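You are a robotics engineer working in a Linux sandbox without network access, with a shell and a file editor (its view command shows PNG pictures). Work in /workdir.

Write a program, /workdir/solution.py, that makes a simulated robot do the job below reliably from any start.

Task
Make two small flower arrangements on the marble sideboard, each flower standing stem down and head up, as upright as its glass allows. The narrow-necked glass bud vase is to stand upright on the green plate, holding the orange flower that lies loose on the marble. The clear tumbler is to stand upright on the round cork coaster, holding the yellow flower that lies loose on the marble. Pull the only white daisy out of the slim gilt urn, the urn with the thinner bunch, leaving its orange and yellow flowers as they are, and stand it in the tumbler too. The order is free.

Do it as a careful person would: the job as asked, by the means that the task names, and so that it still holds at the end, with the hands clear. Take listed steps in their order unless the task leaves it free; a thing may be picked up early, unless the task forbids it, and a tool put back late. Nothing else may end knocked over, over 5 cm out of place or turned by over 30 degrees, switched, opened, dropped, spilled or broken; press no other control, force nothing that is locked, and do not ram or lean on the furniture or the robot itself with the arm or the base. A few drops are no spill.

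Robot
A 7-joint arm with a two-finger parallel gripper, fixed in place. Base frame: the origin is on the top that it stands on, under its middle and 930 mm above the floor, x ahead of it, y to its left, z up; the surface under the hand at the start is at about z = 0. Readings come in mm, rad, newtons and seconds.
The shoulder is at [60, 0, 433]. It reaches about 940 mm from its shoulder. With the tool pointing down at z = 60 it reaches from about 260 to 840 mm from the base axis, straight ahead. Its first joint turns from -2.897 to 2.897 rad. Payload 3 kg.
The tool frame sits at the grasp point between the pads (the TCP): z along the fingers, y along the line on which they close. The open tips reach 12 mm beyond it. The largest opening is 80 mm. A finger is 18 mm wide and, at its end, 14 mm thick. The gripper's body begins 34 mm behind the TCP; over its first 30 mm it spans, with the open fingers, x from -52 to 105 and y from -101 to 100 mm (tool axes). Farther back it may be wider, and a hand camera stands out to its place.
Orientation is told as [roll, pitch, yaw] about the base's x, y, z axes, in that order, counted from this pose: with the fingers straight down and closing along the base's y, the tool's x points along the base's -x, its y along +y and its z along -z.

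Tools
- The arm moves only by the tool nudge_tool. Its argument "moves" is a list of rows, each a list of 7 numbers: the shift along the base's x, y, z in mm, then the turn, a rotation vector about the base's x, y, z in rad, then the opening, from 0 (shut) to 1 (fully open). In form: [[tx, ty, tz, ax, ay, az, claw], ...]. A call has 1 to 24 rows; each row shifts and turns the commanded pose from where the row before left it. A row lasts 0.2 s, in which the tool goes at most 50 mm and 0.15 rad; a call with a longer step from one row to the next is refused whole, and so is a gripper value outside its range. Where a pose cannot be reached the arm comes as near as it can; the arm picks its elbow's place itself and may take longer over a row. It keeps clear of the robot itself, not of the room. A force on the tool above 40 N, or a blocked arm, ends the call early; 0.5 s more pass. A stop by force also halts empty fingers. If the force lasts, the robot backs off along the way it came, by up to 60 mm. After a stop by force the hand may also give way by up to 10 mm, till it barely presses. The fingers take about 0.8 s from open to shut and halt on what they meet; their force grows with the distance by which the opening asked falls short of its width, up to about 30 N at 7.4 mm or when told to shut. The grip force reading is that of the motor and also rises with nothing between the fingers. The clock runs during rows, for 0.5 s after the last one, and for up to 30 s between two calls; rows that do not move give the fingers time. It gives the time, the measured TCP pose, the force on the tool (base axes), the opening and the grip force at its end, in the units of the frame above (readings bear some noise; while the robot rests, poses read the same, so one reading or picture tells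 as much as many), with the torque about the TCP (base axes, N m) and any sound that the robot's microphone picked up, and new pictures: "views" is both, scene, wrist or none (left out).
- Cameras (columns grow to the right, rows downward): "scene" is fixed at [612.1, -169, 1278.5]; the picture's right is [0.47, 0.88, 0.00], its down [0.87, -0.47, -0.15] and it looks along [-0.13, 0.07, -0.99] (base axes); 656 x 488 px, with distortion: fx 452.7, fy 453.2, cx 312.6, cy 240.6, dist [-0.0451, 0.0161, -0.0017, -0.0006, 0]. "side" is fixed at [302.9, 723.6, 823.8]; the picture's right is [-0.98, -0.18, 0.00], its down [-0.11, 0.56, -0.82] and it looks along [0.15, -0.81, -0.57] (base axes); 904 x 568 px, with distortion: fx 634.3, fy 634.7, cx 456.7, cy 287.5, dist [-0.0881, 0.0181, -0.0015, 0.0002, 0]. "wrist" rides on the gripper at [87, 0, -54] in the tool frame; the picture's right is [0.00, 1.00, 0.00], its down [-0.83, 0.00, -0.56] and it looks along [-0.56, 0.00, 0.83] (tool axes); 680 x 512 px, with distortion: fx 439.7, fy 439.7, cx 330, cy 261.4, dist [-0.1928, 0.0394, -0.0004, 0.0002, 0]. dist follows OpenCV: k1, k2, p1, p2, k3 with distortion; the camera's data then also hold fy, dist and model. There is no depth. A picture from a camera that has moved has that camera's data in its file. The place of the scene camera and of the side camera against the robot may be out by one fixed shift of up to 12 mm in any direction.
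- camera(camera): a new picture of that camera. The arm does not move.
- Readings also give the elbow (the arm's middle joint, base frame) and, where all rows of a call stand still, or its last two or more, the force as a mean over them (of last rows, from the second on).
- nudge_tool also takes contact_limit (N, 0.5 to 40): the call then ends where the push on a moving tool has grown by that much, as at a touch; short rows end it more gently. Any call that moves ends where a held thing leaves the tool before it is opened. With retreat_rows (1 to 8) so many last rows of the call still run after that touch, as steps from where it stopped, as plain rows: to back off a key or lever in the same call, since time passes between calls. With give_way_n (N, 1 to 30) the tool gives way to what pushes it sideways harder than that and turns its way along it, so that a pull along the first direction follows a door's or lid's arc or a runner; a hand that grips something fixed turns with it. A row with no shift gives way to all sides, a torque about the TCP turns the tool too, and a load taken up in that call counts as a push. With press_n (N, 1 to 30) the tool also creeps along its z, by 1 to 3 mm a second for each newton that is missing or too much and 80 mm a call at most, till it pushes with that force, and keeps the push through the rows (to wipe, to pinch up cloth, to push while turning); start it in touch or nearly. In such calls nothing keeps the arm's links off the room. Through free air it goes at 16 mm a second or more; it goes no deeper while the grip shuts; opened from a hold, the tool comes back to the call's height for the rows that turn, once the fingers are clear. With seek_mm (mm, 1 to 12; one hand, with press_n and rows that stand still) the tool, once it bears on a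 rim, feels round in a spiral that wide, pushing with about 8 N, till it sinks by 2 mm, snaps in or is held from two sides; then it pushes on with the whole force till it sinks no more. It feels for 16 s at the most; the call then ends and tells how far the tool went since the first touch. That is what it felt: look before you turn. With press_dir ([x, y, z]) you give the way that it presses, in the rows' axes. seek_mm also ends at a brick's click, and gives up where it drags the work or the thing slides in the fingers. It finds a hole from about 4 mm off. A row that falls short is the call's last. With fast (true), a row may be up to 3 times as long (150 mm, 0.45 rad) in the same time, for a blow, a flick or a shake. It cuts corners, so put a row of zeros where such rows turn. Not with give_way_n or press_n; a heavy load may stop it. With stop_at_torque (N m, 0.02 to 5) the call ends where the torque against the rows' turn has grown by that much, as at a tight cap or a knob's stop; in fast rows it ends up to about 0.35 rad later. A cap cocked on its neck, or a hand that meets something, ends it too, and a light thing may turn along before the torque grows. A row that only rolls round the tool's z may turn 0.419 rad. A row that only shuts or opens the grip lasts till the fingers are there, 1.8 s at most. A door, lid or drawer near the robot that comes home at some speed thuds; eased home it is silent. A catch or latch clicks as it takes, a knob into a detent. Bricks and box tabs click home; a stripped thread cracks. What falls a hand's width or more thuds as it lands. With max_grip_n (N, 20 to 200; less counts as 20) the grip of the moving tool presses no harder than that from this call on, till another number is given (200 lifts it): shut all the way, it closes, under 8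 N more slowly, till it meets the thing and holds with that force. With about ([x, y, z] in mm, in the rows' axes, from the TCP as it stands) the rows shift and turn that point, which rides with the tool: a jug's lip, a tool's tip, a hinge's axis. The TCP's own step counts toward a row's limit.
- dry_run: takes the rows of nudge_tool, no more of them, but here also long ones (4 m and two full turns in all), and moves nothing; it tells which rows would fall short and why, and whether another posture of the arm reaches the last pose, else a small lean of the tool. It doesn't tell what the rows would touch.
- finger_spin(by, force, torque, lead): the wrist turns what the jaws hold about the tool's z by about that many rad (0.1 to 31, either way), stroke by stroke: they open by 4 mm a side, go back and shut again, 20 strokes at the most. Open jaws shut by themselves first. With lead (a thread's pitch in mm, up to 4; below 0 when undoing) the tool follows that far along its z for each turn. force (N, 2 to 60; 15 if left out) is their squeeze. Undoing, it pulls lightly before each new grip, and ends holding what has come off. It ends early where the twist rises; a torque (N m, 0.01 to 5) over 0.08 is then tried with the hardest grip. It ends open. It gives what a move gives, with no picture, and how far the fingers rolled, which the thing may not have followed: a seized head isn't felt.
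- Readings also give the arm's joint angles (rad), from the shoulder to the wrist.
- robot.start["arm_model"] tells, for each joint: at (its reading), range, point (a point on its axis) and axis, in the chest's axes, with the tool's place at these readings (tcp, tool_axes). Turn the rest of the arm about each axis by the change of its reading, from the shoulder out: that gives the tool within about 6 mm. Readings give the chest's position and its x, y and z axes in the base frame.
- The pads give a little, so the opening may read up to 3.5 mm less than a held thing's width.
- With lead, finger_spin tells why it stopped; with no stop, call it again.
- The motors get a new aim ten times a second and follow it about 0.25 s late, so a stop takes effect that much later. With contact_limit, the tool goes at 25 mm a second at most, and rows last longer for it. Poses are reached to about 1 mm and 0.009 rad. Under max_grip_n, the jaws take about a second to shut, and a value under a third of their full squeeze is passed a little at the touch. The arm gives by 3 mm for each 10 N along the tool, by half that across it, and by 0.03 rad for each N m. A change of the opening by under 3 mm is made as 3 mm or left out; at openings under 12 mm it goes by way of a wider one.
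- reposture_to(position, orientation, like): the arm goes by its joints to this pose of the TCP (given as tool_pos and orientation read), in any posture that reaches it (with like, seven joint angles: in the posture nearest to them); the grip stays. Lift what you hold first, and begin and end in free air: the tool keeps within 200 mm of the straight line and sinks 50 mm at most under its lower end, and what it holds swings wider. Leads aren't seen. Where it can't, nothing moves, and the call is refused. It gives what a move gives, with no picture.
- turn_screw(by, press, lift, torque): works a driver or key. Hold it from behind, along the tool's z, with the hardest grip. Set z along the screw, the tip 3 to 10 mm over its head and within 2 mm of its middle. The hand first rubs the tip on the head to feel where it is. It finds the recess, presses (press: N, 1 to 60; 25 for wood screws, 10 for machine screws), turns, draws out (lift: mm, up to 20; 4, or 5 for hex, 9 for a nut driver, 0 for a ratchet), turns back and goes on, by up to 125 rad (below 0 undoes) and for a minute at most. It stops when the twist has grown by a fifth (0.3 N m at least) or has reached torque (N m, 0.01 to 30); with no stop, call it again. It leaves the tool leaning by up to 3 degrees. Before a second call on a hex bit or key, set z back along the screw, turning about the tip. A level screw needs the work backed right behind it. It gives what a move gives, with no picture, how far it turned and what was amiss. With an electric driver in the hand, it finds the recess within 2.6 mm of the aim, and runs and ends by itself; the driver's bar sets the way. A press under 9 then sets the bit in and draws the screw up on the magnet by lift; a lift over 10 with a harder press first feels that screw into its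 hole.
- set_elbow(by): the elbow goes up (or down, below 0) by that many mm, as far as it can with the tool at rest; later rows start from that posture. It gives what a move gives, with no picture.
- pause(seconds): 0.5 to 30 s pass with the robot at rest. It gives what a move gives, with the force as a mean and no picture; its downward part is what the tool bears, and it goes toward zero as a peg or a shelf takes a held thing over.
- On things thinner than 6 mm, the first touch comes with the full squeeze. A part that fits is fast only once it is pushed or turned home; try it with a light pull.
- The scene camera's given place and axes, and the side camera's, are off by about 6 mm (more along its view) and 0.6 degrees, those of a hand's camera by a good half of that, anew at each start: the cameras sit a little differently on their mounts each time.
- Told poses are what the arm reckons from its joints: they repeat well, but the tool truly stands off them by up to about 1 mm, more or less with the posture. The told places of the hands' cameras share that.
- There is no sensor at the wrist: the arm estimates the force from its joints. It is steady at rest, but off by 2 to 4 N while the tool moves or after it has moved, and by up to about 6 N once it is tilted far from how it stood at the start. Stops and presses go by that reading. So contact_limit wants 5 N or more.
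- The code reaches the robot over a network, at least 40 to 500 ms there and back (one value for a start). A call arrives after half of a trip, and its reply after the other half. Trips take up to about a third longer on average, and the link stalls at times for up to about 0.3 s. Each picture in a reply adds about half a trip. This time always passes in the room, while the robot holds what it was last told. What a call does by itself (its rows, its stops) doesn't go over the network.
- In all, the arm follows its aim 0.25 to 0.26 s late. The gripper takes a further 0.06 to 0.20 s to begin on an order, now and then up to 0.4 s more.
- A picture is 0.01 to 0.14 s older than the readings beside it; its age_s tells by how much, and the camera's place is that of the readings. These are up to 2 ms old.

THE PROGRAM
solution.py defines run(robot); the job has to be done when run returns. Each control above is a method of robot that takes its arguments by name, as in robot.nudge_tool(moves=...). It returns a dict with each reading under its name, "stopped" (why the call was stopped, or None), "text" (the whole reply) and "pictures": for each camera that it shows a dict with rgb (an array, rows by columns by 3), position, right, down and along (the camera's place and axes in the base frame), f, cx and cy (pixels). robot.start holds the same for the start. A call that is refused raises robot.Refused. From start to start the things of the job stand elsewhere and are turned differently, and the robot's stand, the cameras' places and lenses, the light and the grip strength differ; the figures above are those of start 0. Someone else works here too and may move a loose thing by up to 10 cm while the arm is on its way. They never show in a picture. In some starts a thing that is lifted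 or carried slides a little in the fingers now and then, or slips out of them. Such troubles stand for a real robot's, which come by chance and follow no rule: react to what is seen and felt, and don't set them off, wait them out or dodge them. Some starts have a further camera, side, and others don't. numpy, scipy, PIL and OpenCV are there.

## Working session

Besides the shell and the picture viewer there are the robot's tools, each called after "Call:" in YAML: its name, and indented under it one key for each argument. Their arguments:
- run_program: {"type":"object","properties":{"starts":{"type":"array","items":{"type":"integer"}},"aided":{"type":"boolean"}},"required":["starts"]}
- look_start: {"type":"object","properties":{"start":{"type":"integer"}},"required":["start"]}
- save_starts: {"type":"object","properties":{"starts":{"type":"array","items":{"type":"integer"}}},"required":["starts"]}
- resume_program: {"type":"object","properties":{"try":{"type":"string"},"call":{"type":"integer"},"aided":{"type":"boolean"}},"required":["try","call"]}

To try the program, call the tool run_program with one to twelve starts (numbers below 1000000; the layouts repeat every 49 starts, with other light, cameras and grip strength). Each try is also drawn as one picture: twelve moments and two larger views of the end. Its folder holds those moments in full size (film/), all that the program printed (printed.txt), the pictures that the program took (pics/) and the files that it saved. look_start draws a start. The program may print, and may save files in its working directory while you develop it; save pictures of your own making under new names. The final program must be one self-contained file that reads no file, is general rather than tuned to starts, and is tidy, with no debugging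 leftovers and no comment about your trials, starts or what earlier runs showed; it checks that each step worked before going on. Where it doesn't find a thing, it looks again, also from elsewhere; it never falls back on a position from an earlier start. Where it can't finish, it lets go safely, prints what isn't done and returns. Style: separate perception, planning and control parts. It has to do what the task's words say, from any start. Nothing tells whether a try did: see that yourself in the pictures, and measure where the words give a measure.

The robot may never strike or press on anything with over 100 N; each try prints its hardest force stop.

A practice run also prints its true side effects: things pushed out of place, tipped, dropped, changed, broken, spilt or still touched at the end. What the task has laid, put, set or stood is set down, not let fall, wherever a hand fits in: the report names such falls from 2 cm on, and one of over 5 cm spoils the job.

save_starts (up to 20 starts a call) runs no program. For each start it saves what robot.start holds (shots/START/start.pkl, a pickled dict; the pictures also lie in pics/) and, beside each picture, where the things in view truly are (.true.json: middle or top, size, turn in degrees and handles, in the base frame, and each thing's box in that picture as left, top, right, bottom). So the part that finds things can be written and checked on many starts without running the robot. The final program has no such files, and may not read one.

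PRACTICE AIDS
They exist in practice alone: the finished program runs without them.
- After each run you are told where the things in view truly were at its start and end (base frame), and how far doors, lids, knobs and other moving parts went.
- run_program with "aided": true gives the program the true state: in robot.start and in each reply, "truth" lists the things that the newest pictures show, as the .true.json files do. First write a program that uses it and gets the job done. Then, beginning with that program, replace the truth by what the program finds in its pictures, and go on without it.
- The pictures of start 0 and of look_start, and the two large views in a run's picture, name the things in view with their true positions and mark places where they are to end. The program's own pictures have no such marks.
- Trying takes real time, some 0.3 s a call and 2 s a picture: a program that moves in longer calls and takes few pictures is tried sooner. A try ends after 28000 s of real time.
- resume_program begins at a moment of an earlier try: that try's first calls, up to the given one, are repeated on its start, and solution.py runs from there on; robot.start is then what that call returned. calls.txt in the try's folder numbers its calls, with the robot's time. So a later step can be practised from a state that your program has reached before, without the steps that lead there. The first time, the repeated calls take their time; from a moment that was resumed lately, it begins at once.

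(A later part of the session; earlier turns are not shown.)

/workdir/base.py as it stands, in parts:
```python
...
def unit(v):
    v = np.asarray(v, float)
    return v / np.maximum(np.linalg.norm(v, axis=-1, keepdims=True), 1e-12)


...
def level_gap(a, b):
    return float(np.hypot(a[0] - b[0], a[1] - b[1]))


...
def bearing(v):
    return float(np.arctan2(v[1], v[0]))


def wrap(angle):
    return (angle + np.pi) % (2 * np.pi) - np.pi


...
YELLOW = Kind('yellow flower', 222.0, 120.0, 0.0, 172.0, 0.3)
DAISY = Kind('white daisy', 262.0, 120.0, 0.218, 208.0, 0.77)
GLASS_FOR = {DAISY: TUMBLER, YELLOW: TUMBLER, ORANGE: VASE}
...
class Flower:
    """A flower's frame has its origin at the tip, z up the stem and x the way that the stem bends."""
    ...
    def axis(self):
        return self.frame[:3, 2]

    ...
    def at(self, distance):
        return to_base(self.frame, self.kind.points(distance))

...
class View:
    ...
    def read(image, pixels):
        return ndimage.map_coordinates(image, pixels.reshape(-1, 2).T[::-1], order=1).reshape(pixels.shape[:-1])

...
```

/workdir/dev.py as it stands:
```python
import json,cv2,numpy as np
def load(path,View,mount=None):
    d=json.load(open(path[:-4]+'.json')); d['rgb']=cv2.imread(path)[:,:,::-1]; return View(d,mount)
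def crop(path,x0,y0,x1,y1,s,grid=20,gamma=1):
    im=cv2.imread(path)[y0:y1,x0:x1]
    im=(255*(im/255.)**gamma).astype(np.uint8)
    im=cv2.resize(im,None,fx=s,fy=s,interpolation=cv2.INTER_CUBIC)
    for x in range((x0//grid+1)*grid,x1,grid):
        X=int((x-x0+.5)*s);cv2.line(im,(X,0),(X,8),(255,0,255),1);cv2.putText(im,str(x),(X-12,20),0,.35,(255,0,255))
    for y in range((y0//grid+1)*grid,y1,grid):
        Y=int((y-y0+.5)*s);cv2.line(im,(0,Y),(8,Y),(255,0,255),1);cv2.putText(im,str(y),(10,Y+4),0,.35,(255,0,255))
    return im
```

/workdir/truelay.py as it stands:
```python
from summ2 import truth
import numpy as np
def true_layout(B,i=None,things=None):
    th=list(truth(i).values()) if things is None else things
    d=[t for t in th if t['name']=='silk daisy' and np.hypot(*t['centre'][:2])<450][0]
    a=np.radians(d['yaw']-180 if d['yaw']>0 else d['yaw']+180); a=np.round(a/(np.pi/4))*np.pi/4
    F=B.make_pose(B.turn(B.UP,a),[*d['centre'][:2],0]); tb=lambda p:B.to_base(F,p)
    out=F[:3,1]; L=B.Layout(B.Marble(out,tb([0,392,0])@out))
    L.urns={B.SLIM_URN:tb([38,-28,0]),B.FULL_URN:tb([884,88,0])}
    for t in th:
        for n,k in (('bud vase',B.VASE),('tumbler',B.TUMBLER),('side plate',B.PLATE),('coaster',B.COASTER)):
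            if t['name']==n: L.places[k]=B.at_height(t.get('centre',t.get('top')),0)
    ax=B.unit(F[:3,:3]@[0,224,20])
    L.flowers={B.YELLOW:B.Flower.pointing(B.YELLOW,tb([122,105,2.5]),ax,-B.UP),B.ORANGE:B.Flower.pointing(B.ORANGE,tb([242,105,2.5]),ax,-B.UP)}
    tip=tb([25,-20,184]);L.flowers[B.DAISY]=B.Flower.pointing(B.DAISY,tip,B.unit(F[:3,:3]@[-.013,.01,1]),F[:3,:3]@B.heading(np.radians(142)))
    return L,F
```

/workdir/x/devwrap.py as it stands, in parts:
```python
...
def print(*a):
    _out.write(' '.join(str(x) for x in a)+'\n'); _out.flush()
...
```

```bash
cd /workdir && cat src/32_room.py src/34_search.py; cat tl.py; cat x/devwrap.py
```

```text
# =============================================================================
# Planning: clearance
# =============================================================================

# Balls that cover the arm: link, centre in the link's frame, radius.
ARM_BALLS = np.array([
    (0, 0, -65, 0, 66), (1, 0, 0, 65, 66), (1, 0, -60, 30, 66), (1, 0, -130, 0, 64), (1, 0, -190, 0, 62),
    (2, 0, 0, -80, 62), (2, 35, 25, -40, 62), (2, 82, 55, 0, 64),
    (3, 0, 0, 55, 64), (3, -40, 45, 25, 62), (3, -82, 100, 0, 62),
    (4, 0, 0, -235, 62), (4, 0, 30, -190, 56), (4, 0, 65, -145, 44), (4, 0, 85, -100, 38), (4, 0, 88, -55, 40),
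    (4, 0, 80, 0, 58), (4, 0, 35, 0, 54),
    (5, 0, 0, 5, 54), (5, 45, 12, 0, 54), (5, 88, 38, 0, 52), (5, 88, -15, 0, 50)], float)
ARM_LINKS = ARM_BALLS[:, 0].astype(int)
TRUNK_BALLS, LIMB_BALLS, WRIST_BALLS = slice(0, 5), slice(0, 16), slice(13, None)

# Balls that cover the gripper's body and its camera, in the tool frame.
PALM_BALLS = np.array(
    [(0, y, -52, 21) for y in np.linspace(-84, 84, 7)] + [(0, y, -84, 28) for y in np.linspace(-78, 78, 5)]
    + [(-36, 0, -60, 27), (92, 0, -65, 22), (56, 0, -82, 13), (0, 0, -135, 48), (0, -62, -128, 32), (0, 75, -112, 22)])
FULL_OPENING = 80.0
PAD_MIDDLE = 3.0    # the middle of the pads lies this far beyond the TCP
NO_LOAD = np.zeros((0, 4))

# The robot's own stand, foot and camera pole.
STAND_MIDDLE, STAND_HALF = np.array([-22.0, 42.0, 0.0]), np.array([175.0, 175.0, 102.0])
POLE_AT, POLE_RADIUS = np.array([-150.0, 170.0]), 30.0
FOOT_BALLS = np.array([(25, 0, 150, 115), (60, 0, 240, 70), (60, 0, 310, 68), (60, 0, 380, 66)], float)
CEILING = 1120.0


class Hand:
    """The gripper at some opening, with what it holds, as balls in the tool frame."""

    def __init__(self, opening=FULL_OPENING, load=NO_LOAD, near_top=False):
        half = opening / 2
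        fingers = [(0, side * (half + 7), 3, 11.5) for side in (1, -1)]
        fingers += [(0, side * (half + 15), -18, 15) for side in (1, -1)]
        self.balls = np.vstack([PALM_BALLS, fingers, load])
        self.top_slack = np.zeros(len(self.balls))
        self.top_slack[len(PALM_BALLS):] = 25.0 if near_top else 0.0


class Room:
    """What the arm must keep off: rings about upright axes, rods, the marble and the wall."""

    def __init__(self, rings=(), rods=(), wall=None):
        self.rings = np.array(rings, np.float32).reshape(-1, 7)   # x, y, inner, outer, low, high, rounding
        self.rods = np.array(rods, np.float32).reshape(-1, 7)     # one end, other end, radius
        self.wall = wall                                          # normal into the room, offset

    def distance(self, points):
        """From points to the nearest thing that stands on the marble or behind it."""
        points = np.asarray(points, np.float32)
        x, y, z = (points[..., k, None] for k in range(3))
        nearest = CEILING - points[..., 2]
        if self.wall is not None:
            nearest = np.minimum(nearest, points @ self.wall[0] - self.wall[1])
        if len(self.rings):
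            cx, cy, inner, outer, low, high, rounding = self.rings.T
            out = np.sqrt((x - cx) ** 2 + (y - cy) ** 2)
            side = np.maximum(np.where(inner > 0, inner, -outer) - out, out - outer)
            over = np.maximum(low - z, z - high)
            gap = np.sqrt(np.maximum(side, 0) ** 2 + np.maximum(over, 0) ** 2) + np.minimum(np.maximum(side, over), 0)
            nearest = np.minimum(nearest, (gap - rounding).min(axis=-1))
        if len(self.rods):
            ax, ay, az, bx, by, bz, radius = self.rods.T
            x, y, z, bx, by, bz = x - ax, y - ay, z - az, bx - ax, by - ay, bz - az
            part = np.clip((x * bx + y * by + z * bz) / (bx * bx + by * by + bz * bz + 1e-6), 0, 1)
            gap = np.sqrt((x - part * bx) ** 2 + (y - part * by) ** 2 + (z - part * bz) ** 2)
            nearest = np.minimum(nearest, (gap - radius).min(axis=-1))
        return nearest


def stand_distance(points):
    beyond = np.abs(points - STAND_MIDDLE) - STAND_HALF
    box = np.linalg.norm(np.maximum(beyond, 0), axis=-1) + np.minimum(beyond.max(-1), 0)
    return np.minimum(box, np.linalg.norm(points[..., :2] - POLE_AT, axis=-1) - POLE_RADIUS)


def ball_gap(centres, radii, other_centres, other_radii):
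    """The least gap between two sets of balls, for each of n postures."""
    squared = ((centres ** 2).sum(-1)[:, :, None] + (other_centres ** 2).sum(-1)[:, None, :]
               - 2 * centres @ other_centres.transpose(0, 2, 1))
    return (np.sqrt(np.maximum(squared, 0)) - radii[:, None] - other_radii).min(axis=(1, 2))


def hand_clearance(centres, room, hand):
    free = np.minimum(np.minimum(room.distance(centres), stand_distance(centres)), centres[..., 2] + hand.top_slack)
    return (free - hand.balls[:, 3]).min(axis=-1)


def ball_centres(joints, hand):
    """Where the balls of the arm and those of the hand are, for each posture."""
    axes, origins = link_frames(joints)
    arm = origins[:, ARM_LINKS] + np.einsum('nkij,kj->nki', axes[:, ARM_LINKS], ARM_BALLS[:, 1:4])
    return arm, origins[:, 6:7] + hand.balls[:, :3] @ axes[:, 6].transpose(0, 2, 1)


def clearance(joints, room, hand):
    """The free space in mm round the arm and round the hand, for each posture."""
    arm, tool = ball_centres(joints, hand)
    radii, foot = ARM_BALLS[:, 4], FOOT_BALLS[None, :, :3]
    arm_free = (np.minimum(np.minimum(room.distance(arm), stand_distance(arm)), arm[..., 2]) - radii).min(axis=1)
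    arm_free = np.minimum.reduce([
        arm_free, ball_gap(arm[:, WRIST_BALLS], radii[WRIST_BALLS], arm[:, TRUNK_BALLS], radii[TRUNK_BALLS]),
        ball_gap(arm[:, WRIST_BALLS], radii[WRIST_BALLS], foot, FOOT_BALLS[:, 3])])
    hand_free = np.minimum.reduce([
        hand_clearance(tool, room, hand), ball_gap(tool, hand.balls[:, 3], foot, FOOT_BALLS[:, 3]),
        ball_gap(tool, hand.balls[:, 3], arm[:, LIMB_BALLS], radii[LIMB_BALLS] - 12)])
    return arm_free, hand_free


def robot_outline(joints, opening):
    """Convex bodies that cover what a camera may see of the robot."""
    fingers = [(0, side * (opening / 2 + out), z, radius) for side in (1, -1)
               for out, z, radius in ((6, 5, 12), (7, -5, 13), (14, -16, 15), (22, -27, 16))]
    hand = Hand(opening)
    hand.balls = np.vstack([PALM_BALLS, fingers])
    arm, tool = ball_centres(joints, hand)
    balls = np.vstack([np.column_stack([arm[0], ARM_BALLS[:, 4] + 8]), np.column_stack([tool[0], hand.balls[:, 3]]), FOOT_BALLS])
    stand = STAND_MIDDLE + (STAND_HALF + 8) * [(x, y, z) for x in np.linspace(-1, 1, 5) for y in np.linspace(-1, 1, 5) for z in (0, 1)]
    return [ball_points(ball[:3], ball[3]) for ball in balls] + [stand]


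def urn_outlines(layout):
    return [np.vstack([ball_points(centre, rounding) for z in (low, high) for centre in circle_points(place + UP * z, outer, 16)])
            for urn, place in layout.urns.items() for _, outer, low, high, rounding in urn.rings]


def room_of(layout, without=()):
    """The obstacles of a layout, but for the named things."""
    rings, rods = [], []
    for thing, place in [*layout.urns.items(), *layout.places.items()]:
        if thing not in without:
            rings += [(place[0], place[1], inner, outer, low + place[2], high + place[2], rounding)
                      for inner, outer, low, high, rounding in thing.rings]
    for kind, flower in layout.flowers.items():
        if kind not in without:
            stands = layout.holder_of(flower) in SUPPORT
            low, knee, leaves, head = flower.at([TUMBLER.height * stands, kind.knee, kind.length - LEAF_DEPTH + 8, kind.length])
            rods += [(*low, *knee, STEM_RADIUS), (*knee, *head, STEM_RADIUS), (*leaves, *head, 14.0),
                     (*head, *head, HEAD_RADIUS + (3 if stands else -5))]
    marble = layout.marble
    sconce = (marble.along * (layout.urns[SLIM_URN] @ marble.along + SCONCE_AT[0])
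              + marble.outward * (marble.back + SCONCE_AT[1]))
    return Room(rings + [(*sconce[:2], *SCONCE_RING)], rods, (marble.outward, marble.back + MIRROR_FRAME))


def blind_room(marble):
    """What is kept clear of till the urns are found: all but a narrow space high round the robot."""
    sconce = -420 * marble.along - 375 * marble.outward
    rings = [(0, 0, 260, 1500, 0, 450, 20), (0, 0, 490, 1500, 0, 1500, 20), (*sconce[:2], *SCONCE_RING)]
    return Room(rings, wall=(marble.outward, min(marble.back + MIRROR_FRAME + 20, -400)))


def glass_load(layout, glass, pose):
    """Balls, in the frame of a tool pose, that cover a glass and the heads of the flowers in it."""
    foot = layout.places[glass]
    if glass is VASE:
        balls = [(foot + UP * z, r) for z, r in ((55, 36), (100, 18))]
        balls += [(p, 14) for p in circle_points(foot + UP * 13, 22, 6)]
    else:
        balls = [(p, 19) for z in (18, 72) for p in circle_points(foot + UP * z, 23, 7)]
    heads = [(layout.flowers[kind].head, HEAD_RADIUS - 8) for kind in layout.kinds_in(glass)]
    return np.array([(*to_local(pose, centre), radius) for centre, radius in heads + balls])


def flower_load(held, beyond=0.0):
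    """Balls that cover a flower given in the tool frame, from some distance along its stem on."""
    stem = held.at(np.arange(beyond + 3, held.kind.hold - 10, 14.0))
    return np.vstack([np.column_stack([stem, np.full(len(stem), 3.0)]), [*held.head, HEAD_RADIUS - 8]])


# =============================================================================
# Planning: choosing a posture and a way to it
# =============================================================================

@dataclass
class Leg:
    """A straight move of the tool to a pose."""
    pose: np.ndarray
    room: Room
    hand: Hand


@dataclass
class Manoeuvre:
    """Straight moves that begin at the first leg's pose; cost tells how unwelcome it is."""
    legs: list
    cost: float = 0.0
    note: object = None
    joints: np.ndarray = None       # the posture to begin in, once chosen
    last_joints: np.ndarray = None

    @property
    def poses(self):
        return [leg.pose for leg in self.legs]


LEAST_ARM_GAP, LEAST_HAND_GAP, LEAST_JOINT_MARGIN, LEAST_BEND = 12.0, 3.0, 0.08, 0.68
GOOD_ENOUGH = 0.2
JOINT_WEIGHT = np.array([1.0, 1.0, 0.8, 0.8, 0.5, 0.5, 0.3])


def tightness(gap, wanted, least):
    """A cost that grows as a gap falls below the wanted one, and is infinite below the least."""
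    return np.where(gap < least, np.inf, (np.maximum(wanted - gap, 0) / (wanted - least)) ** 2)


def hand_cost(gap):
    return 4 * tightness(gap, 30.0, LEAST_HAND_GAP)


def stretch_cost(bend):
    return 3 * tightness(bend, 1.1, LEAST_BEND)


def posture_cost(track, room, hand):
    """The worst costs along a track (steps, n, 7): of the arm, the hand, the joints' ends and the stretch."""
    arm_gap, hand_gap = (gap.reshape(track.shape[:2]).min(0) for gap in clearance(track.reshape(-1, 7), room, hand))
    return np.array([4 * tightness(arm_gap, 55.0, LEAST_ARM_GAP), hand_cost(hand_gap),
                     3 * tightness(joint_margin(track).min(0), 0.4, LEAST_JOINT_MARGIN),
                     stretch_cost(track[..., 3].min(0))])


def rehearse(legs, joints, budget):
    """The cost of the legs from each of some postures, and the postures at their end.

    A posture is given up as soon as it costs more than its budget.
    """
    worst = posture_cost(joints[None], legs[0].room, legs[0].hand)
    last = joints.copy()
    for before, leg in zip(legs, legs[1:]):
        alive = np.flatnonzero(worst.sum(0) < budget)
        if not len(alive):
            break
        track, miss = follow(last[alive], poses_between(before.pose, leg.pose, 25.0, 0.15))
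        worst[:, alive] = np.maximum(worst[:, alive], posture_cost(track, leg.room, leg.hand))
        worst[0, alive[miss > 1.5]] = np.inf
        last[alive] = track[-1]
    return np.where(worst.sum(0) < budget, worst.sum(0), np.inf), last


def least_cost(manoeuvre):
    """A lower bound on a manoeuvre's cost, from the poses of the hand alone."""
    cost = manoeuvre.cost + float(stretch_cost(min(greatest_bend(pose) for pose in manoeuvre.poses)))
    if not np.isfinite(cost):
        return cost
    gap = min(hand_clearance(to_base(leg.pose, leg.hand.balls[:, :3]), leg.room, leg.hand) for leg in manoeuvre.legs)
    return cost + float(hand_cost(gap))


def ranked(manoeuvres, now, count=1, stay=False):
    """The cheapest manoeuvres that the arm can do, each with its posture; with stay, from the posture now.

    The search ends when no manoeuvre that is left can be markedly cheaper.
    """
    queue = [(m.cost, False, k) for k, m in enumerate(manoeuvres)]
    heapq.heapify(queue)
    best = []
    while queue:
        bound, bounded, k = heapq.heappop(queue)
        limit = best[count - 1].cost if len(best) >= count else np.inf
        if not bound < limit - GOOD_ENOUGH:
            break
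        option = manoeuvres[k]
        if not bounded:
            heapq.heappush(queue, (least_cost(option), True, k))
            continue
        joints = now[None] if stay else postures(option.legs[0].pose)
        if not len(joints):
            continue
        cost = option.cost + 0.25 * np.linalg.norm((joints - now) * JOINT_WEIGHT, axis=1)
        cost += 0 if stay else 0.1 * joints[:, 2] ** 2
        effort, last = rehearse(option.legs, joints, limit - cost)
        pick = int(np.argmin(cost + effort))
        if np.isfinite(effort[pick]):
            best.append(Manoeuvre(option.legs, (cost + effort)[pick], option.note, joints[pick], last[pick]))
            best.sort(key=lambda m: m.cost)
    return best[:count]


def cheapest(manoeuvres, now, stay=False):
    return next(iter(ranked(manoeuvres, now, 1, stay)), None)


def best_with_sequel(options, sequel_of, fair_cost=1.0):
    """Of some ranked manoeuvres, the one that costs least together with what has to follow it, at that cost."""
    best, least = None, np.inf
    for option in options:
        if option.cost + fair_cost >= least:
            break
        sequel = sequel_of(option)
        if sequel is not None and option.cost + sequel.cost < least:
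            least = option.cost + sequel.cost
            best = replace(option, cost=least)
    return best


class Transit:
    """Finds a free way between two postures, as a list of postures joined by straight joint motions.

    The way keeps three gaps: to the room, to the marble's top, and to its front edge from within.
    """

    EASE = np.array([30.0, 150.0, 100.0])   # near its ends a way may be as tight as they are

    def __init__(self, start, goal, room, hand, marble, wanted):
        self.ends, self.room, self.hand, self.marble = np.array([start, goal]), room, hand, marble
        self.wanted, self.end_gaps = np.array(wanted), self.gaps(self.ends)
        self.random = np.random.default_rng(1)

    def gaps(self, joints):
        arm_gap, hand_gap = clearance(joints, self.room, self.hand)
        tool = ball_centres(joints, self.hand)[1]
        height = (tool[..., 2] - self.hand.balls[:, 3]).min(axis=1)
        within = self.marble.front - tool[:, -1] @ self.marble.outward if self.marble else np.full(len(joints), 1e3)
        return np.column_stack([np.minimum(arm_gap - 10, hand_gap), height, within])

    def free(self, joints):
        away = np.linalg.norm((joints[:, None] - self.ends) * JOINT_WEIGHT, axis=2)[..., None]
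        needed = np.minimum(self.wanted, (self.end_gaps - 1.5 + self.EASE * away).min(axis=1))
        return (self.gaps(joints) >= needed).all(axis=1)

    def reach(self, a, b):
        """How far the straight way from a to b is free: the posture there, and whether it is b."""
        count = int(np.linalg.norm((b - a) * JOINT_WEIGHT) / 0.03) + 2
        steps = np.linspace(a, b, count)
        blocked = np.flatnonzero(~self.free(steps))
        return (b, True) if not len(blocked) else (steps[max(blocked[0] - 2, 0)], False)

    def grow(self, tree, target):
        nodes, parents = tree
        near = int(np.argmin((((np.array(nodes) - target) * JOINT_WEIGHT) ** 2).sum(1)))
        node, arrived = self.reach(nodes[near], target)
        if arrived or norm(node - nodes[near]) > 0.04:
            nodes.append(node)
            parents.append(near)
            return node, arrived
        return None, False

    def sample(self, tree):
        if self.random.random() < 0.5:
            around = tree[0][self.random.integers(len(tree[0]))]
        else:
            around = self.ends[0] + self.random.random() * (self.ends[1] - self.ends[0])
        spread = self.random.choice([0.15, 0.3, 0.6])
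        return np.clip(around + self.random.normal(size=7) * spread / JOINT_WEIGHT, JOINT_LOW + 0.15, JOINT_HIGH - 0.15)

    def shorten(self, path):
        for _ in range(60):
            if len(path) == 2:
                break
            i, j = sorted(self.random.choice(len(path) - 1, 2, replace=False))
            a = path[i] + self.random.random() * (path[i + 1] - path[i])
            b = path[j] + self.random.random() * (path[j + 1] - path[j])
            if self.reach(a, b)[1]:
                path = path[:i + 1] + [a, b] + path[j + 1:]
        short, i = [path[0]], 0
        while i < len(path) - 1:
            i = next((j for j in range(len(path) - 1, i + 1, -1) if self.reach(path[i], path[j])[1]), i + 1)
            short.append(path[i])
        return short

    def find(self, tries):
        if self.reach(*self.ends)[1]:
            return list(self.ends)
        trees = [([end], [-1]) for end in self.ends]
        for k in range(tries):
            node, _ = self.grow(trees[k % 2], self.sample(trees[k % 2]))
            if node is not None and self.grow(trees[1 - k % 2], node)[1]:
                halves = []
                for nodes, parents in trees:
                    half, index = [], len(nodes) - 1
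                    while index >= 0:
                        half.append(nodes[index])
                        index = parents[index]
                    halves.append(half)
                return self.shorten(halves[0][::-1] + halves[1][1:])
        return None


def find_way(start, goal, room, hand, marble=None):
    """A way with as wide a berth as can be had; given the marble, it keeps the hand above it if it can."""
    for wanted, tries in (((35, 175, 40), 400), ((20, 100, 20), 600), ((20, 0, -np.inf), 600), ((8, 0, -np.inf), 1500)):
        way = Transit(start, goal, room, hand, marble, wanted).find(tries)
        if way is not None:
            return way
    return None


def short_hops(way):
    """Splits a way into hops in which the tool stays near a straight line."""
    hops = []
    for a, b in zip(way, way[1:]):
        count = int(np.ceil(max(np.abs((b - a) * JOINT_WEIGHT).max() / 0.6, 1e-6)))
        hops += list(np.linspace(a, b, count + 1)[1:])
    return hops


import sys
from ds import *
def line(e):
    T=[t for t in e['things'] if t['name']=='tumbler' and 'centre' in t]
    c=np.array(T[0]['centre']) if T else None
    ref=e['places'].get('tumbler')
    out=f"{e['label'][:26]:26s} t{e['t']:.0f} "+(f"glass {c[:2]-ref[:2]} {T[0].get('tilt')}" if T and ref is not None else '')
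    for t in e['things']:
        if 'silk' in t['name'] and 'centre' in t and ref is not None and B.level_gap(np.array(t['centre']),ref)<130 and t['centre'][2]>60:
            d=np.array(t['centre'])-(c if T else ref)
            out+=f" | {t['name'][-5:]} r {np.hypot(*d[:2]):.0f} az {np.degrees(B.bearing(d)):.0f} z {t['centre'][2]:.0f} tilt {t.get('tilt')} turn {t.get('turn',t.get('yaw'))}"
    return out
if __name__=='__main__':
    r=sys.argv[1]; t0,t1=map(float,sys.argv[2:4])
    for e in lg.read(r):
        if t0<=e['t']<=t1: print(line(e))


# ---- development logging ----
import pickle, sys, time, traceback
np.set_printoptions(precision=1,suppress=True,linewidth=220)
_out=open('dev.txt','w'); _log=[]; _true={}; _J=[None]
def print(*a):
    _out.write(' '.join(str(x) for x in a)+'\n'); _out.flush()
def _t(): return _J[0].arm.reading['time_s']
def _truth(r):
    t=r.get('truth') if hasattr(r,'get') else None
    return [] if t is None else t['things'] if isinstance(t,dict) else t
_KEEP=('bud vase','tumbler','side plate','coaster','silk daisy','spare silk marigold')
_pic=Arm.picture
def _picture(self,camera):
    p=_pic(self,camera); f=sys._getframe(2); names=[]
    while f and f.f_code.co_name not in('_attempt','run'): names.append(f.f_code.co_name); f=f.f_back
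    names=[n for n in names if n not in('attempt','wrapped')]
    if _J[0] is None: _J[0]=sys._getframe(1).f_locals['self']
    j=_J[0]; th=[t for t in _truth(self.reading) if t['name'] in _KEEP]
    _log.append(dict(label=f'{len(_log)} '+'<'.join(names[:2]),camera=camera,pose=self.pose,opening=self.opening,joints=self.joints,things=th,t=_t(),
        held=j.layout.held and j.layout.held.name,flower=None if j.flower is None else j.flower.frame,mount=j.observer.mount.error.copy(),
        marble=j.layout.marble and (j.layout.marble.outward,j.layout.marble.front),urns={k.name:v for k,v in j.layout.urns.items()},places={k.name:v for k,v in j.layout.places.items()},flowers={k.name:v.frame for k,v in j.layout.flowers.items()}))
    print(f'   [{_log[-1]["label"]}] t {_t():.0f} open {self.opening}')
    for t in th:
        if t['name'] in _KEEP[:4] and ('centre' in t or t['name'] in _KEEP[2:4]):
            c=np.array(t.get('centre',t.get('top')),float); old=_true.get(t['name']); _true[t['name']]=c
            if j.layout.held and j.layout.held.name==t['name']: print('      true in hand',to_local(self.pose,c),'tilt',t.get('tilt'))
            elif old is not None and level_gap(old,c)>2.5: print('      CHANGED',t['name'],old,'->',c,t.get('tilt'))
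    return p
Arm.picture=_picture
def _wrap(cls,name,show):
    f=getattr(cls,name)
    def wrapped(self,*a,**k):
        r=f(self,*a,**k); show(self,r,*a,**k); return r
    setattr(cls,name,wrapped)
_N={VASE:'bud vase',TUMBLER:'tumbler',PLATE:'side plate',COASTER:'coaster'}
def _deg(f): return round(np.degrees(angle_between(f.axis,UP)),1)
def _near(p):
    th=[t for t in _log[-1]['things'] if 'silk' in t['name'] and 'centre' in t]
    if not th: return ''
    t=min(th,key=lambda t:norm(t['centre']-p)); return f"true tilt {t.get('tilt')} off {p-t['centre']}"
_wrap(Observer,'spot',lambda s,r,thing,view,reach=0: print('      spot',thing.name,r,s.layout.places[thing],'err',(s.layout.places[thing]-_true[_N[thing]])[:2] if _N[thing] in _true else ''))
_wrap(Observer,'lies_still',lambda s,r,*a: print('      lies_still',r))
_wrap(Observer,'shows_flower',lambda s,r,*a: print('      shows_flower',r))
_wrap(FlowerSearch,'best',lambda s,r,*a: print('      match',s.kind.name,s.holder and s.holder.name,len(s.views),f'{r[1]:.2f} {r[2]:.2f}',*(() if r[0] is None else ('tilt',_deg(r[0]),'tip',r[0].tip-(s.layout.floor_of(s.holder)[0] if s.holder else 0),_near(r[0].at(114.5)) if r[2]>.2 else ''))))
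_wrap(HeadTracker,'follow',lambda s,r,*a: print('      track',s.slide*[1,1,57.3,57.3,100],f'{s.matches(a[0],edge_field(a[0],s.held.kind),s.slide[None])[0]:.2f} tilt',r and _deg(r.moved(_J[0].arm.pose)),r and _near(r.moved(_J[0].arm.pose).at(114.5))))
_wrap(Arm,'touch',lambda s,r,*a: print('      touch',r,'short',round(norm(a[0][:3,3]-s.pose[:3,3]),1),s.reading['stopped'],s.reading['ft_force']))
_wrap(Looker,'begin',lambda s,r,m,what: (m.cost>2.5 or np.abs(s.arm.joints-m.joints).max()>.15) and print('      begin',what,f'cost {m.cost:.1f} posture off {np.abs(s.arm.joints-m.joints).max():.2f}'))
_att=Job.attempt
def _attempt(self,method,thing):
    print(f'{method.__name__} {getattr(thing,"name","")} t {_t():.0f} cpu {time.process_time():.0f} mount {self.observer.mount.error*[1,1,1,57,57,57]}')
    _att(self,method,thing)
Job.attempt=_attempt
def run(robot):
    j=Job(robot)
    try: j.run()
    except Exception: print(traceback.format_exc())
    finally: print('END t',_t()); pickle.dump(_log,open('log.pkl','wb'))
```

```bash
cd /workdir && python3 tl.py runs/036_start25 255 320; echo; python3 tl.py runs/036_start14 240 290; ls runs/036_start25 runs/036_start25/film; grep -n "" runs/036_start25/calls.txt | sed -n '135,165p' | cut -c1-200
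```

```text
41 follow_flower<approach_ t265 glass [0. 0.] 0 | daisy r 77 az -120 z 103 tilt 39 turn -72.0 | igold r 17 az 149 z 236 tilt 3 turn 1.0
42 follow_flower<steer     t272 glass [0. 0.] 0 | daisy r 77 az -120 z 103 tilt 39 turn -72.0 | igold r 27 az 146 z 146 tilt 3 turn 1.0
43 follow_flower<steer     t274 glass [0. 0.] 0 | daisy r 77 az -120 z 103 tilt 39 turn -72.0 | igold r 33 az 149 z 136 tilt 2 turn 1.0
44 follow_flower<seat_flow t280 glass [-3.  2.] 0 | daisy r 77 az -118 z 103 tilt 40 turn -71.0 | igold r 36 az 148 z 131 tilt 3 turn 2.0
45 look<locate             t299 glass [-3.  2.] 0 | daisy r 77 az -117 z 103 tilt 39 turn -69.0 | igold r 45 az -138 z 110 tilt 41 turn -35.0
46 look<locate             t307 glass [-0.4  0.3] 0 | daisy r 77 az -117 z 103 tilt 39 turn -69.0 | igold r 45 az -138 z 110 tilt 41 turn -35.0
47 look<study              t315 glass [-0.2  0.2] 0 | daisy r 77 az -117 z 103 tilt 39 turn -69.0 | igold r 45 az -138 z 110 tilt 41 turn -35.0

38 follow_flower<approach_ t242 glass [ 0.8 -0.1] 0 | daisy r 77 az -121 z 103 tilt 39 turn -74.0 | igold r 22 az 126 z 235 tilt 4 turn -1.0
39 follow_flower<steer     t246 glass [ 0.8 -0.1] 0 | daisy r 77 az -121 z 103 tilt 39 turn -74.0 | igold r 19 az 133 z 235 tilt 2 turn -1.0
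40 follow_flower<steer     t253 glass [ 0.8 -0.1] 0 | daisy r 77 az -121 z 103 tilt 39 turn -74.0 | igold r 27 az 132 z 145 tilt 2 turn -1.0
41 follow_flower<steer     t256 glass [ 0.8 -0.1] 0 | daisy r 77 az -121 z 103 tilt 39 turn -74.0 | igold r 33 az 134 z 136 tilt 2 turn -1.0
42 follow_flower<seat_flow t262 glass [-2.2  3.9] 0 | daisy r 77 az -121 z 103 tilt 39 turn -74.0 | igold r 35 az 135 z 131 tilt 3 turn -1.0
43 look<locate             t278 glass [-2.2  3.9] 0 | daisy r 77 az -125 z 104 tilt 39 turn -87.0 | igold r 44 az -157 z 111 tilt 41 turn -33.0
44 look<locate             t285 glass [0.5 0.7] 0 | daisy r 77 az -125 z 104 tilt 39 turn -87.0 | igold r 44 az -157 z 111 tilt 41 turn -33.0
runs/036_start25:
calls.txt
dev.txt
film
film.png
log.pkl
pics
printed.txt
solution.py

runs/036_start25/film:
00_0s.png
01_12s.png
02_42s.png
03_75s.png
04_102s.png
05_132s.png
06_169s.png
07_218s.png
08_272s.png
09_364s.png
10_455s.png
11_539s.png
135:135 260.5 s reposture_to
136:136 261.6 s reposture_to
137:137 263.0 s reposture_to
138:138 263.9 s reposture_to
139:139 264.8 s nudge_tool
140:140 270.6 s nudge_tool
141:141 271.5 s nudge_tool
142:142 273.3 s nudge_tool
143:143 274.2 s nudge_tool
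144:144 277.0 s nudge_tool
145:145 279.6 s nudge_tool
146:146 280.5 s nudge_tool
147:147 283.1 s nudge_tool
148:148 288.6 s nudge_tool
149:149 291.5 s nudge_tool
150:150 292.8 s reposture_to
151:151 294.4 s reposture_to
152:152 296.0 s reposture_to
153:153 298.2 s reposture_to
154:154 299.1 s nudge_tool
155:155 302.8 s reposture_to
156:156 306.4 s reposture_to
157:157 307.3 s nudge_tool
158:158 310.4 s nudge_tool
159:159 311.6 s reposture_to
160:160 312.6 s reposture_to
161:161 313.9 s reposture_to
162:162 314.8 s nudge_tool
163:163 318.1 s reposture_to
164:164 321.3 s reposture_to
165:165 322.2 s nudge_tool
```

```bash
cd /workdir && cat t17.py; ls -d runs/03[2-9]_* | wc -l; ls -d runs/03[2-9]_* | sed 's/_start.*//' | uniq -c
```

```text
from ds import *
import sys
for r in sys.argv[1:]:
    L=lg.read(r)
    for i,e in enumerate(L):
        if e['held']=='yellow flower' and 'seat' in e['label']:
            s=''
            for ee in (L[i-1],e):
                f=B.Flower(B.YELLOW,ee['pose']@ee['flower']); c=ee['places']['tumbler']; out=B.unit((f.at(79)-c)*[1,1,0]); side=np.cross(B.UP,out)
                s+=' | r %.1f lean %.2f lat %.2f'%((f.tip-c)@out,np.degrees(f.axis@out),np.degrees(f.axis@side))
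            fing=np.degrees(B.wrap(B.bearing(e['pose'][:3,2])-B.bearing(out)))
            after=[(t.get('tilt')) for ee in L[i+1:i+7] if not ee['held'] for t in ee['things'] if 'spare' in t['name'] and 'centre' in t and B.level_gap(np.array(t['centre']),c)<80]
            print(r[5:],round(e['t']),s,'fing %.0f'%fing,after[-1:])
34
      1 runs/032
      1 runs/033
      8 runs/034
     12 runs/035
     12 runs/036
```

```bash
cd /workdir && cat > t25.py <<'EOF'
from ds import *
import sys
for r in sys.argv[1:]:
    try: L=lg.read(r)
    except Exception: continue
    for i,e in enumerate(L):
        if e['held']=='yellow flower' and 'seat' in e['label']:
            f=B.Flower(B.YELLOW,e['pose']@e['flower']); c=e['places']['tumbler']; out=B.unit((f.at(79)-c)*[1,1,0]); side=np.cross(B.UP,out)
            T=[t for t in e['things'] if t['name']=='tumbler' and 'centre' in t]
            Y=[t for t in e['things'] if 'spare' in t['name'] and 'centre' in t and B.level_gap(np.array(t['centre']),c)<80]
            s='est r %.1f lean %.2f lat %.2f'%((f.tip-c)@out,np.degrees(f.axis@out),np.degrees(f.axis@side))
            if T and Y:
                tc=np.array(T[0]['centre']); yc=np.array(Y[0]['centre']); d=yc-tc
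                s+=' | true r %.1f side %.1f z %.1f tilt %s push %.1f %.1f'%(d@out,d@side,yc[2],Y[0].get('tilt'),(tc-c)@out,(tc-c)@side)
                s+=' off %s'%(f.at(114.5)-yc)
            P=e['pose']
            fing=np.degrees(B.wrap(B.bearing(P[:3,2])-B.bearing(out)))
            pitch=np.degrees(np.arcsin(P[2,2]))
            after=[(t.get('tilt'),round(np.degrees(B.wrap(B.bearing(np.array(t['centre'])-c)-B.bearing(out))))) for ee in L[i+1:i+7] if not ee['held'] for t in ee['things'] if 'spare' in t['name'] and 'centre' in t and B.level_gap(np.array(t['centre']),c)<80]
            dz=''
            if 'white daisy' in e['flowers']:
                D=B.Flower(B.DAISY,e['flowers']['white daisy']); dz='daisy %.0f'%np.degrees(B.wrap(B.bearing(D.head-c)-B.bearing(out)))
            print(r[5:].replace('_start','/'),round(e['t']),s,'fing %.0f %.0f'%(fing,pitch),dz,'open',e['opening'],after[:1])
EOF
python3 t25.py runs/03[2-6]_*
```

```text
034/0 265 est r 33.4 lean 2.86 lat -0.05 | true r 36.8 side 1.1 z 131.0 tilt 3 push 1.5 -1.2 off [-0.6  0.6 -1.3] fing 180 3 daisy 105 open 1.4 [(3, 1)]
034/10 268 est r 34.3 lean 2.65 lat -0.11 | true r 36.0 side 0.0 z 131.0 tilt 3 push 3.2 -0.5 off [-0.4  0.4 -0.9] fing -180 3 daisy 105 open 1.2 [(3, 1)]
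034/21 285 est r 33.9 lean 3.02 lat 0.20 | true r 33.6 side 0.6 z 131.0 tilt 2 push 7.5 1.0 off [-0.4 -1.9  1. ] fing -134 12 daisy -120 open 1.4 [(4, 4)]
034/22 304 est r 34.1 lean 2.68 lat 0.03 | true r 34.2 side 0.4 z 131.0 tilt 2 push 5.7 0.1 off [0.5 0.3 0.4] fing -179 12 daisy 105 open 1.2 [(3, 0)]
034/34 251 est r 34.0 lean 2.49 lat 0.08 | true r 35.6 side 1.9 z 131.0 tilt 3 push 2.5 -0.4 off [-0.5  1.6  0.6] fing 134 7 daisy 89 open 1.2 [(3, 0)]
034/4 306 est r 33.8 lean 2.76 lat 0.11 | true r 37.4 side 0.6 z 131.0 tilt 3 push 1.3 0.0 off [-0.8  0.4 -1.5] fing 135 2 daisy 45 open 1.0 [(3, 0)]
034/7 240 est r 33.8 lean 2.75 lat -0.07 | true r 36.0 side 0.8 z 131.0 tilt 3 push 3.2 -1.0 off [-0.1  0.1 -1. ] fing 134 7 daisy 119 open 1.4 [(3, 1)]
035/1 254 est r 33.4 lean 2.97 lat -0.16 | true r 37.5 side -1.2 z 131.0 tilt 3 push 1.8 1.1 off [-0.   0.  -0.3] fing 179 3 daisy 90 open 1.6 [(3, -2)]
035/11 250 est r 34.4 lean 2.70 lat -0.40 | true r 38.0 side -0.5 z 131.0 tilt 3 push 1.7 0.1 off [-0.1  0.1  0. ] fing 179 2 daisy 104 open 1.2 [(3, 1)]
035/12 296 est r 34.2 lean 2.88 lat 0.13 | true r 36.2 side -1.0 z 131.0 tilt 3 push 5.1 -1.7 off [-1.7 -2.5 -0.2] fing -179 8 daisy 107 open 1.2 [(3, -2)]
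035/13 250 est r 34.1 lean 2.91 lat -0.04 | true r 38.5 side -0.8 z 131.0 tilt 3 push 1.8 1.1 off [ 0.5 -0.1  0.9] fing -179 13 daisy 90 open 1.8 [(3, 1)]
035/15 250 est r 33.9 lean 2.72 lat 0.23 | true r 36.2 side 2.4 z 131.0 tilt 3 push 3.4 -1.8 off [ 0.3 -0.4  0.8] fing -178 3 daisy 105 open 1.4 [(3, 2)]
035/16 247 est r 34.4 lean 2.63 lat -0.15 | true r 37.1 side -0.8 z 131.0 tilt 3 push 2.7 -0.4 off [-1.1 -0.4  0.3] fing 180 2 daisy 90 open 1.2 [(3, -1)]
035/2 270 est r 33.4 lean 3.01 lat -0.27 | true r 36.0 side -1.1 z 131.0 tilt 3 push 2.1 1.7 off [ 0.7  1.4 -0.5] fing 180 7 daisy 87 open 1.3 [(3, 1)]
035/3 266 est r 34.4 lean 2.70 lat 0.11 | true r 37.0 side -0.1 z 131.0 tilt 3 push 1.5 -0.5 off [-0.7  1.3 -0.5] fing 180 12 daisy -136 open 1.3 [(3, 1)]
035/5 387 est r 34.6 lean 2.85 lat -0.10 | true r 36.4 side 0.5 z 131.0 tilt 3 push 2.9 -1.1 off [ 0.8  0.8 -1.2] fing -135 2 daisy 103 open 1.1 [(3, -1)]
035/6 243 est r 34.7 lean 2.50 lat -0.10 | true r 37.5 side -0.1 z 131.0 tilt 3 push 1.8 0.3 off [-0.2  0.5  0.2] fing 178 2 daisy 119 open 1.3 [(3, -2)]
035/8 326 est r 34.3 lean 2.62 lat -0.22 | true r 35.0 side 0.8 z 131.0 tilt 2 push 3.8 -0.8 off [-0.3  0.7  0.6] fing -180 6 daisy 88 open 1.2 [(3, 1)]
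035/9 276 est r 34.2 lean 2.75 lat 0.18 | true r 37.0 side 1.3 z 131.0 tilt 3 push 1.6 -0.9 off [ 0.3  1.1 -0.6] fing -180 5 daisy 105 open 1.5 [(3, 1)]
036/14 262 est r 33.8 lean 2.82 lat 0.32 | true r 35.4 side 0.4 z 131.0 tilt 3 push 4.4 -1.1 off [-0.5 -0.8  1.2] fing 136 6 daisy 105 open 1.3 [(41, 62)]
036/14 358 est r 33.4 lean 2.82 lat 0.18 | true r 29.1 side 1.1 z 131.0 tilt 1 push 12.8 -0.4 off [ 1.2 -2.6  2.6] fing -179 7 daisy 130 open 1.3 [(39, -141)]
036/14 508 est r 33.5 lean 2.85 lat -0.28 | true r 36.4 side 0.1 z 131.0 tilt 3 push 2.2 -0.1 off [0.  0.6 1.5] fing 179 5 daisy 128 open 1.3 [(3, 0)]
036/17 278 est r 35.0 lean 2.70 lat 0.03 | true r 36.3 side 0.9 z 131.0 tilt 3 push 3.3 -0.5 off [-0.   0.8 -0.1] fing -180 3 daisy 104 open 1.2 [(3, -1)]
036/18 243 est r 34.0 lean 2.91 lat -0.21 | true r 36.0 side 0.6 z 131.0 tilt 3 push 4.3 -2.1 off [-1.4 -0.5 -0.9] fing 179 3 daisy 104 open 1.3 [(3, -2)]
036/19 278 est r 34.3 lean 2.64 lat 0.18 | true r 37.0 side 0.4 z 131.0 tilt 3 push 2.1 0.1 off [ 0.4  0.4 -0.3] fing -179 3 daisy 91 open 1.3 [(3, 1)]
036/20 273 est r 34.4 lean 2.70 lat -0.34 | true r 37.1 side -0.9 z 131.0 tilt 3 push 2.6 0.1 off [-0.5 -0.1 -0. ] fing 180 3 daisy 119 open 1.3 [(3, 0)]
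036/23 273 est r 33.9 lean 2.68 lat 0.27 | true r 37.0 side -0.4 z 131.0 tilt 3 push 2.4 0.7 off [ 0.1 -0.1  0.4] fing -179 3 daisy 107 open 1.4 [(3, 2)]
036/24 336 est r 33.8 lean 2.88 lat -0.15 | true r 36.8 side 0.1 z 131.0 tilt 3 push 3.1 0.2 off [ 0.1 -0.5  0.1] fing 180 3 daisy -120 open 1.3 [(3, -1)]
036/25 280 est r 33.5 lean 2.95 lat 0.04 | true r 36.3 side -1.2 z 131.0 tilt 3 push 3.6 -0.3 off [-0.3 -1.5  0.2] fing 134 13 daisy 90 open 1.6 [(41, 68)]
036/26 267 est r 34.0 lean 2.88 lat 0.19 | true r 36.8 side -1.1 z 131.0 tilt 3 push 2.4 1.3 off [0.4 0.3 0. ] fing -180 3 daisy -119 open 1.4 [(3, 2)]
036/27 221 est r 34.3 lean 2.77 lat 0.24 | true r 37.4 side 0.2 z 131.0 tilt 3 push 3.1 -0.4 off [-0.5 -0.5  0.1] fing -179 2 daisy 106 open 1.3 [(3, 2)]
036/28 270 est r 34.2 lean 2.58 lat 0.01 | true r 36.0 side 0.1 z 131.0 tilt 3 push 3.5 -0.4 off [ 0.3  0.2 -0. ] fing 0 -2 daisy -75 open 1.3 [(3, 1)]
036/29 236 est r 34.8 lean 2.42 lat -0.05 | true r 36.0 side 0.7 z 131.0 tilt 3 push 3.8 -1.0 off [-0.2 -0.2  0.4] fing 179 2 daisy 105 open 1.1 [(3, 1)]
```

```bash
cd /workdir && grep -n -i -E "lean|SEAT" src_024/*.py | grep -v "leaning(" | head -30; echo; grep -n -E "SEAT|Seat" src_031/*.py | head; ls x; for d in runs/0[0-3]*; do grep -h -o -E "YELLOW: Seat\([^)]*\)" $d/solution.py 2>/dev/null | sed "s|^|$(echo $d | sed 's/_start.*//') |"; done | uniq -c
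```

```text
src_024/15_things.py:55:HOLDER_PLAY = 0.016     # the lean of a stem in its hole of the urn's holder
src_024/15_things.py:61:MOST_LEAN = 0.3         # of a flower that counts as upright
src_024/15_things.py:182:        return thing in self.kinds_in(GLASS_FOR[thing]) and angle_between(self.flowers[thing].axis, UP) < MOST_LEAN
src_024/36_moves.py:150:SPLAY = 0.1     # extra lean on the way down, which keeps two heads apart
src_024/36_moves.py:166:    """Picks of a flower that lies, or leans in a glass, with the camera on the side of its head.
src_024/36_moves.py:233:    """The ways in which a held flower may stand in its glass; the first one leans away from the hand."""
src_024/36_moves.py:294:    """The pick from which a flower that leans in the tumbler can best be stood up, unless that is too tight."""

common.py
devwrap.py
e1.py
e2.py
e3.py
e3run.py
e4run.py
e5run.py
e6run.py
feel.py
job0.py
job1.py
pushtest.py
seat.py
stand.py
tum.py
wall.py
      8 runs/034 YELLOW: Seat(34.0, 0.05, (12.0, 20.0, 27.0)
     12 runs/035 YELLOW: Seat(34.0, 0.05, (12.0, 20.0, 27.0)
     12 runs/036 YELLOW: Seat(34.0, 0.05, (12.0, 20.0, 27.0)
```

```bash
cd /workdir && cat x/wall.py; echo ------; cat x/seat.py | head -80; grep -n -E "LEAN|lean" src_031/36_moves.py | head -20
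```

```text
def run(robot):
    _J[0]=j=Job(robot)
    try:
        j.attempt(j.search,None)
        m=j.layout.marble; urn=j.layout.urns[SLIM_URN]
        print(m.outward,m.back,urn)
        for along,tx in ((150,-250),(420,-250),(300,450),(450,1100),(650,1100)):
            eye=m.along*along+m.outward*(m.front-20)+UP*720
            target=m.along*(urn@m.along+tx)+m.outward*(m.back+80)+UP*850
            d=unit(target-eye)
            opts=[Manoeuvre([Leg(camera_pose(eye,d,turn(d,r)@unit(np.cross(d,UP)),0.1),j.room,j.hand)],abs(r)) for r in (0,.5,-.5,1.5,-1.5)]
            try:
                j.begin(cheapest(opts,j.arm.joints),'wall'); j.view()
            except Setback as s: print(s)
    except Exception: print(traceback.format_exc())
    finally: print('END t',_t()); pickle.dump(_log,open('log.pkl','wb'))
------

_pr=print
def say(*a): _pr('#',*a)
def _state(j,stance,name='spare silk marigold',camera='wrist'):
    j.view(camera); th=_log[-1]['things']; tb=_true['tumbler']; out=stance.out; side=np.cross(UP,out)
    t=[t for t in th if t['name']==name and 'centre' in t and level_gap(t['centre'],tb)<100 and t['centre'][2]>60]
    if not t: return 99,'-'
    t=t[0]; c=np.array(t['centre'])-tb
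    return t['tilt'],f"{t['tilt']}({c@out:.0f},{c@side:.0f})"
MODE=['T1']
_stances=stances
def stances(layout,held):
    S=_stances(layout,held)
    if held.kind is not YELLOW: return S
    keep=[]
    for s in S:
        y=(s.flower.frame@np.linalg.inv(held.frame))[:3,1]@s.out
        if (abs(y)>0.95) if MODE[0]=='T2' else (abs(y)<0.1): keep.append(Stance(s.flower,s.out,0.0))
    return keep
def restance(layout,held,old):
    return min(stances(layout,held),key=lambda s:norm(s.out-old.out)+norm(s.flower.frame[:3,0]-old.flower.frame[:3,0]))
def slow_open(arm):
    rows=[]
    for w in np.arange(3.3,30,3.3): rows+=[[0.]*6+[w/80]]*2
    arm.reading=arm.robot.nudge_tool(moves=rows); arm.asked_opening=29.7
def run(robot):
    j=Job(robot); arm=j.arm
    try:
        j.attempt(j.search,None); j.attempt(j.pick_glass,TUMBLER); j.attempt(j.place_glass,TUMBLER)
        stance=None
        for mode,at_floor,at_rim in PARAMS:
            TUMBLER_STANCE[YELLOW]=(at_floor,at_rim)
            try:
                if j.layout.held and mode!=MODE[0]:
                    arm.move([shifted(arm.pose,UP*100)],10.0); stance=None
                MODE[0]=mode
                for _ in range(2):
                    if not j.layout.held:
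                        stance=None
                        if j.observer.missing: j.attempt(j.search,None)
                        j.attempt(j.inspect,TUMBLER)
                        j.layout.is_done=lambda t:False
                        if j.layout.knows(YELLOW): j.attempt(j.pick_flower,YELLOW)
                        del j.layout.is_done
                if not j.layout.held: say('no pick'); break
                stance=j.approach_glass(YELLOW) if stance is None else restance(j.layout,j.flower,stance)
                j.view('scene'); g0=_true['tumbler'].copy()
                j.seat_flower(stance); j.way_out=[]
                f=j.flower.moved(arm.pose); M=np.array([stance.out,np.cross(UP,stance.out)])
                s=[f'tip {M@(f.tip-g0)} rim {M@(f.at(79)-g0)} z {f.tip[2]-18:.1f} held',_state(j,stance)[1]]
                if mode=='T2': slow_open(arm)
                arm.set_opening(STEM_OPENING); s.append(_state(j,stance)[1]); robot.pause(seconds=5); tilt,txt=_state(j,stance); 
                j.view('scene'); s+=[txt,f"glass {M@(_true['tumbler']-g0)}"]
                say(mode,at_floor,at_rim,'az %.0f fing %.0f'%(np.degrees(bearing(stance.out)),np.degrees(wrap(bearing(arm.pose[:3,2])-bearing(stance.out)))),*s)
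                if tilt<9:
                    arm.set_opening(0.0); j.follow_flower(); arm.move([shifted(arm.pose,UP*10-stance.out*6)],3.0)
                else:
                    j.leave_flower(YELLOW)
            except Setback as s:
                say('setback',s); j.back_out(); stance=None
    except Exception: say(traceback.format_exc())
    finally: pickle.dump(_log,open('log.pkl','wb'))
PARAMS=[('T1',29.5,33.5),('T1',28.5,32),('T1',27,33),('T1',29,31),('T1',27,31),('T2',28.5,33),('T2',27,32),('T2',28,30),('T2',26,30),('T2',24,31),('T2',24,28),('T1',26,30)]
19:    return camera_pose(heading(azimuth) * 280 + UP * 800, leaning(azimuth, 0.42), heading(azimuth), 0.15)
31:            along = leaning(azimuth, tilt)
62:            axes = tool_axes(leaning(azimuth, tilt), heading(azimuth - np.pi / 2))
150:HELD_LEAN = {DAISY: 0.165, YELLOW: 0.035}
153:SPLAY = {YELLOW: 0.12, DAISY: 0.0, ORANGE: 0.0}     # extra lean on the way down, to pass the daisy's head
170:    """Picks of a flower that lies, or leans in a glass, with the camera on the side of its head.
209:            along = leaning(azimuth, np.pi / 2 - pitch)
255:        tip, axis = floor + out * TIP_RADIUS[kind], -leaning(azimuth + np.pi, HELD_LEAN[kind])
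```

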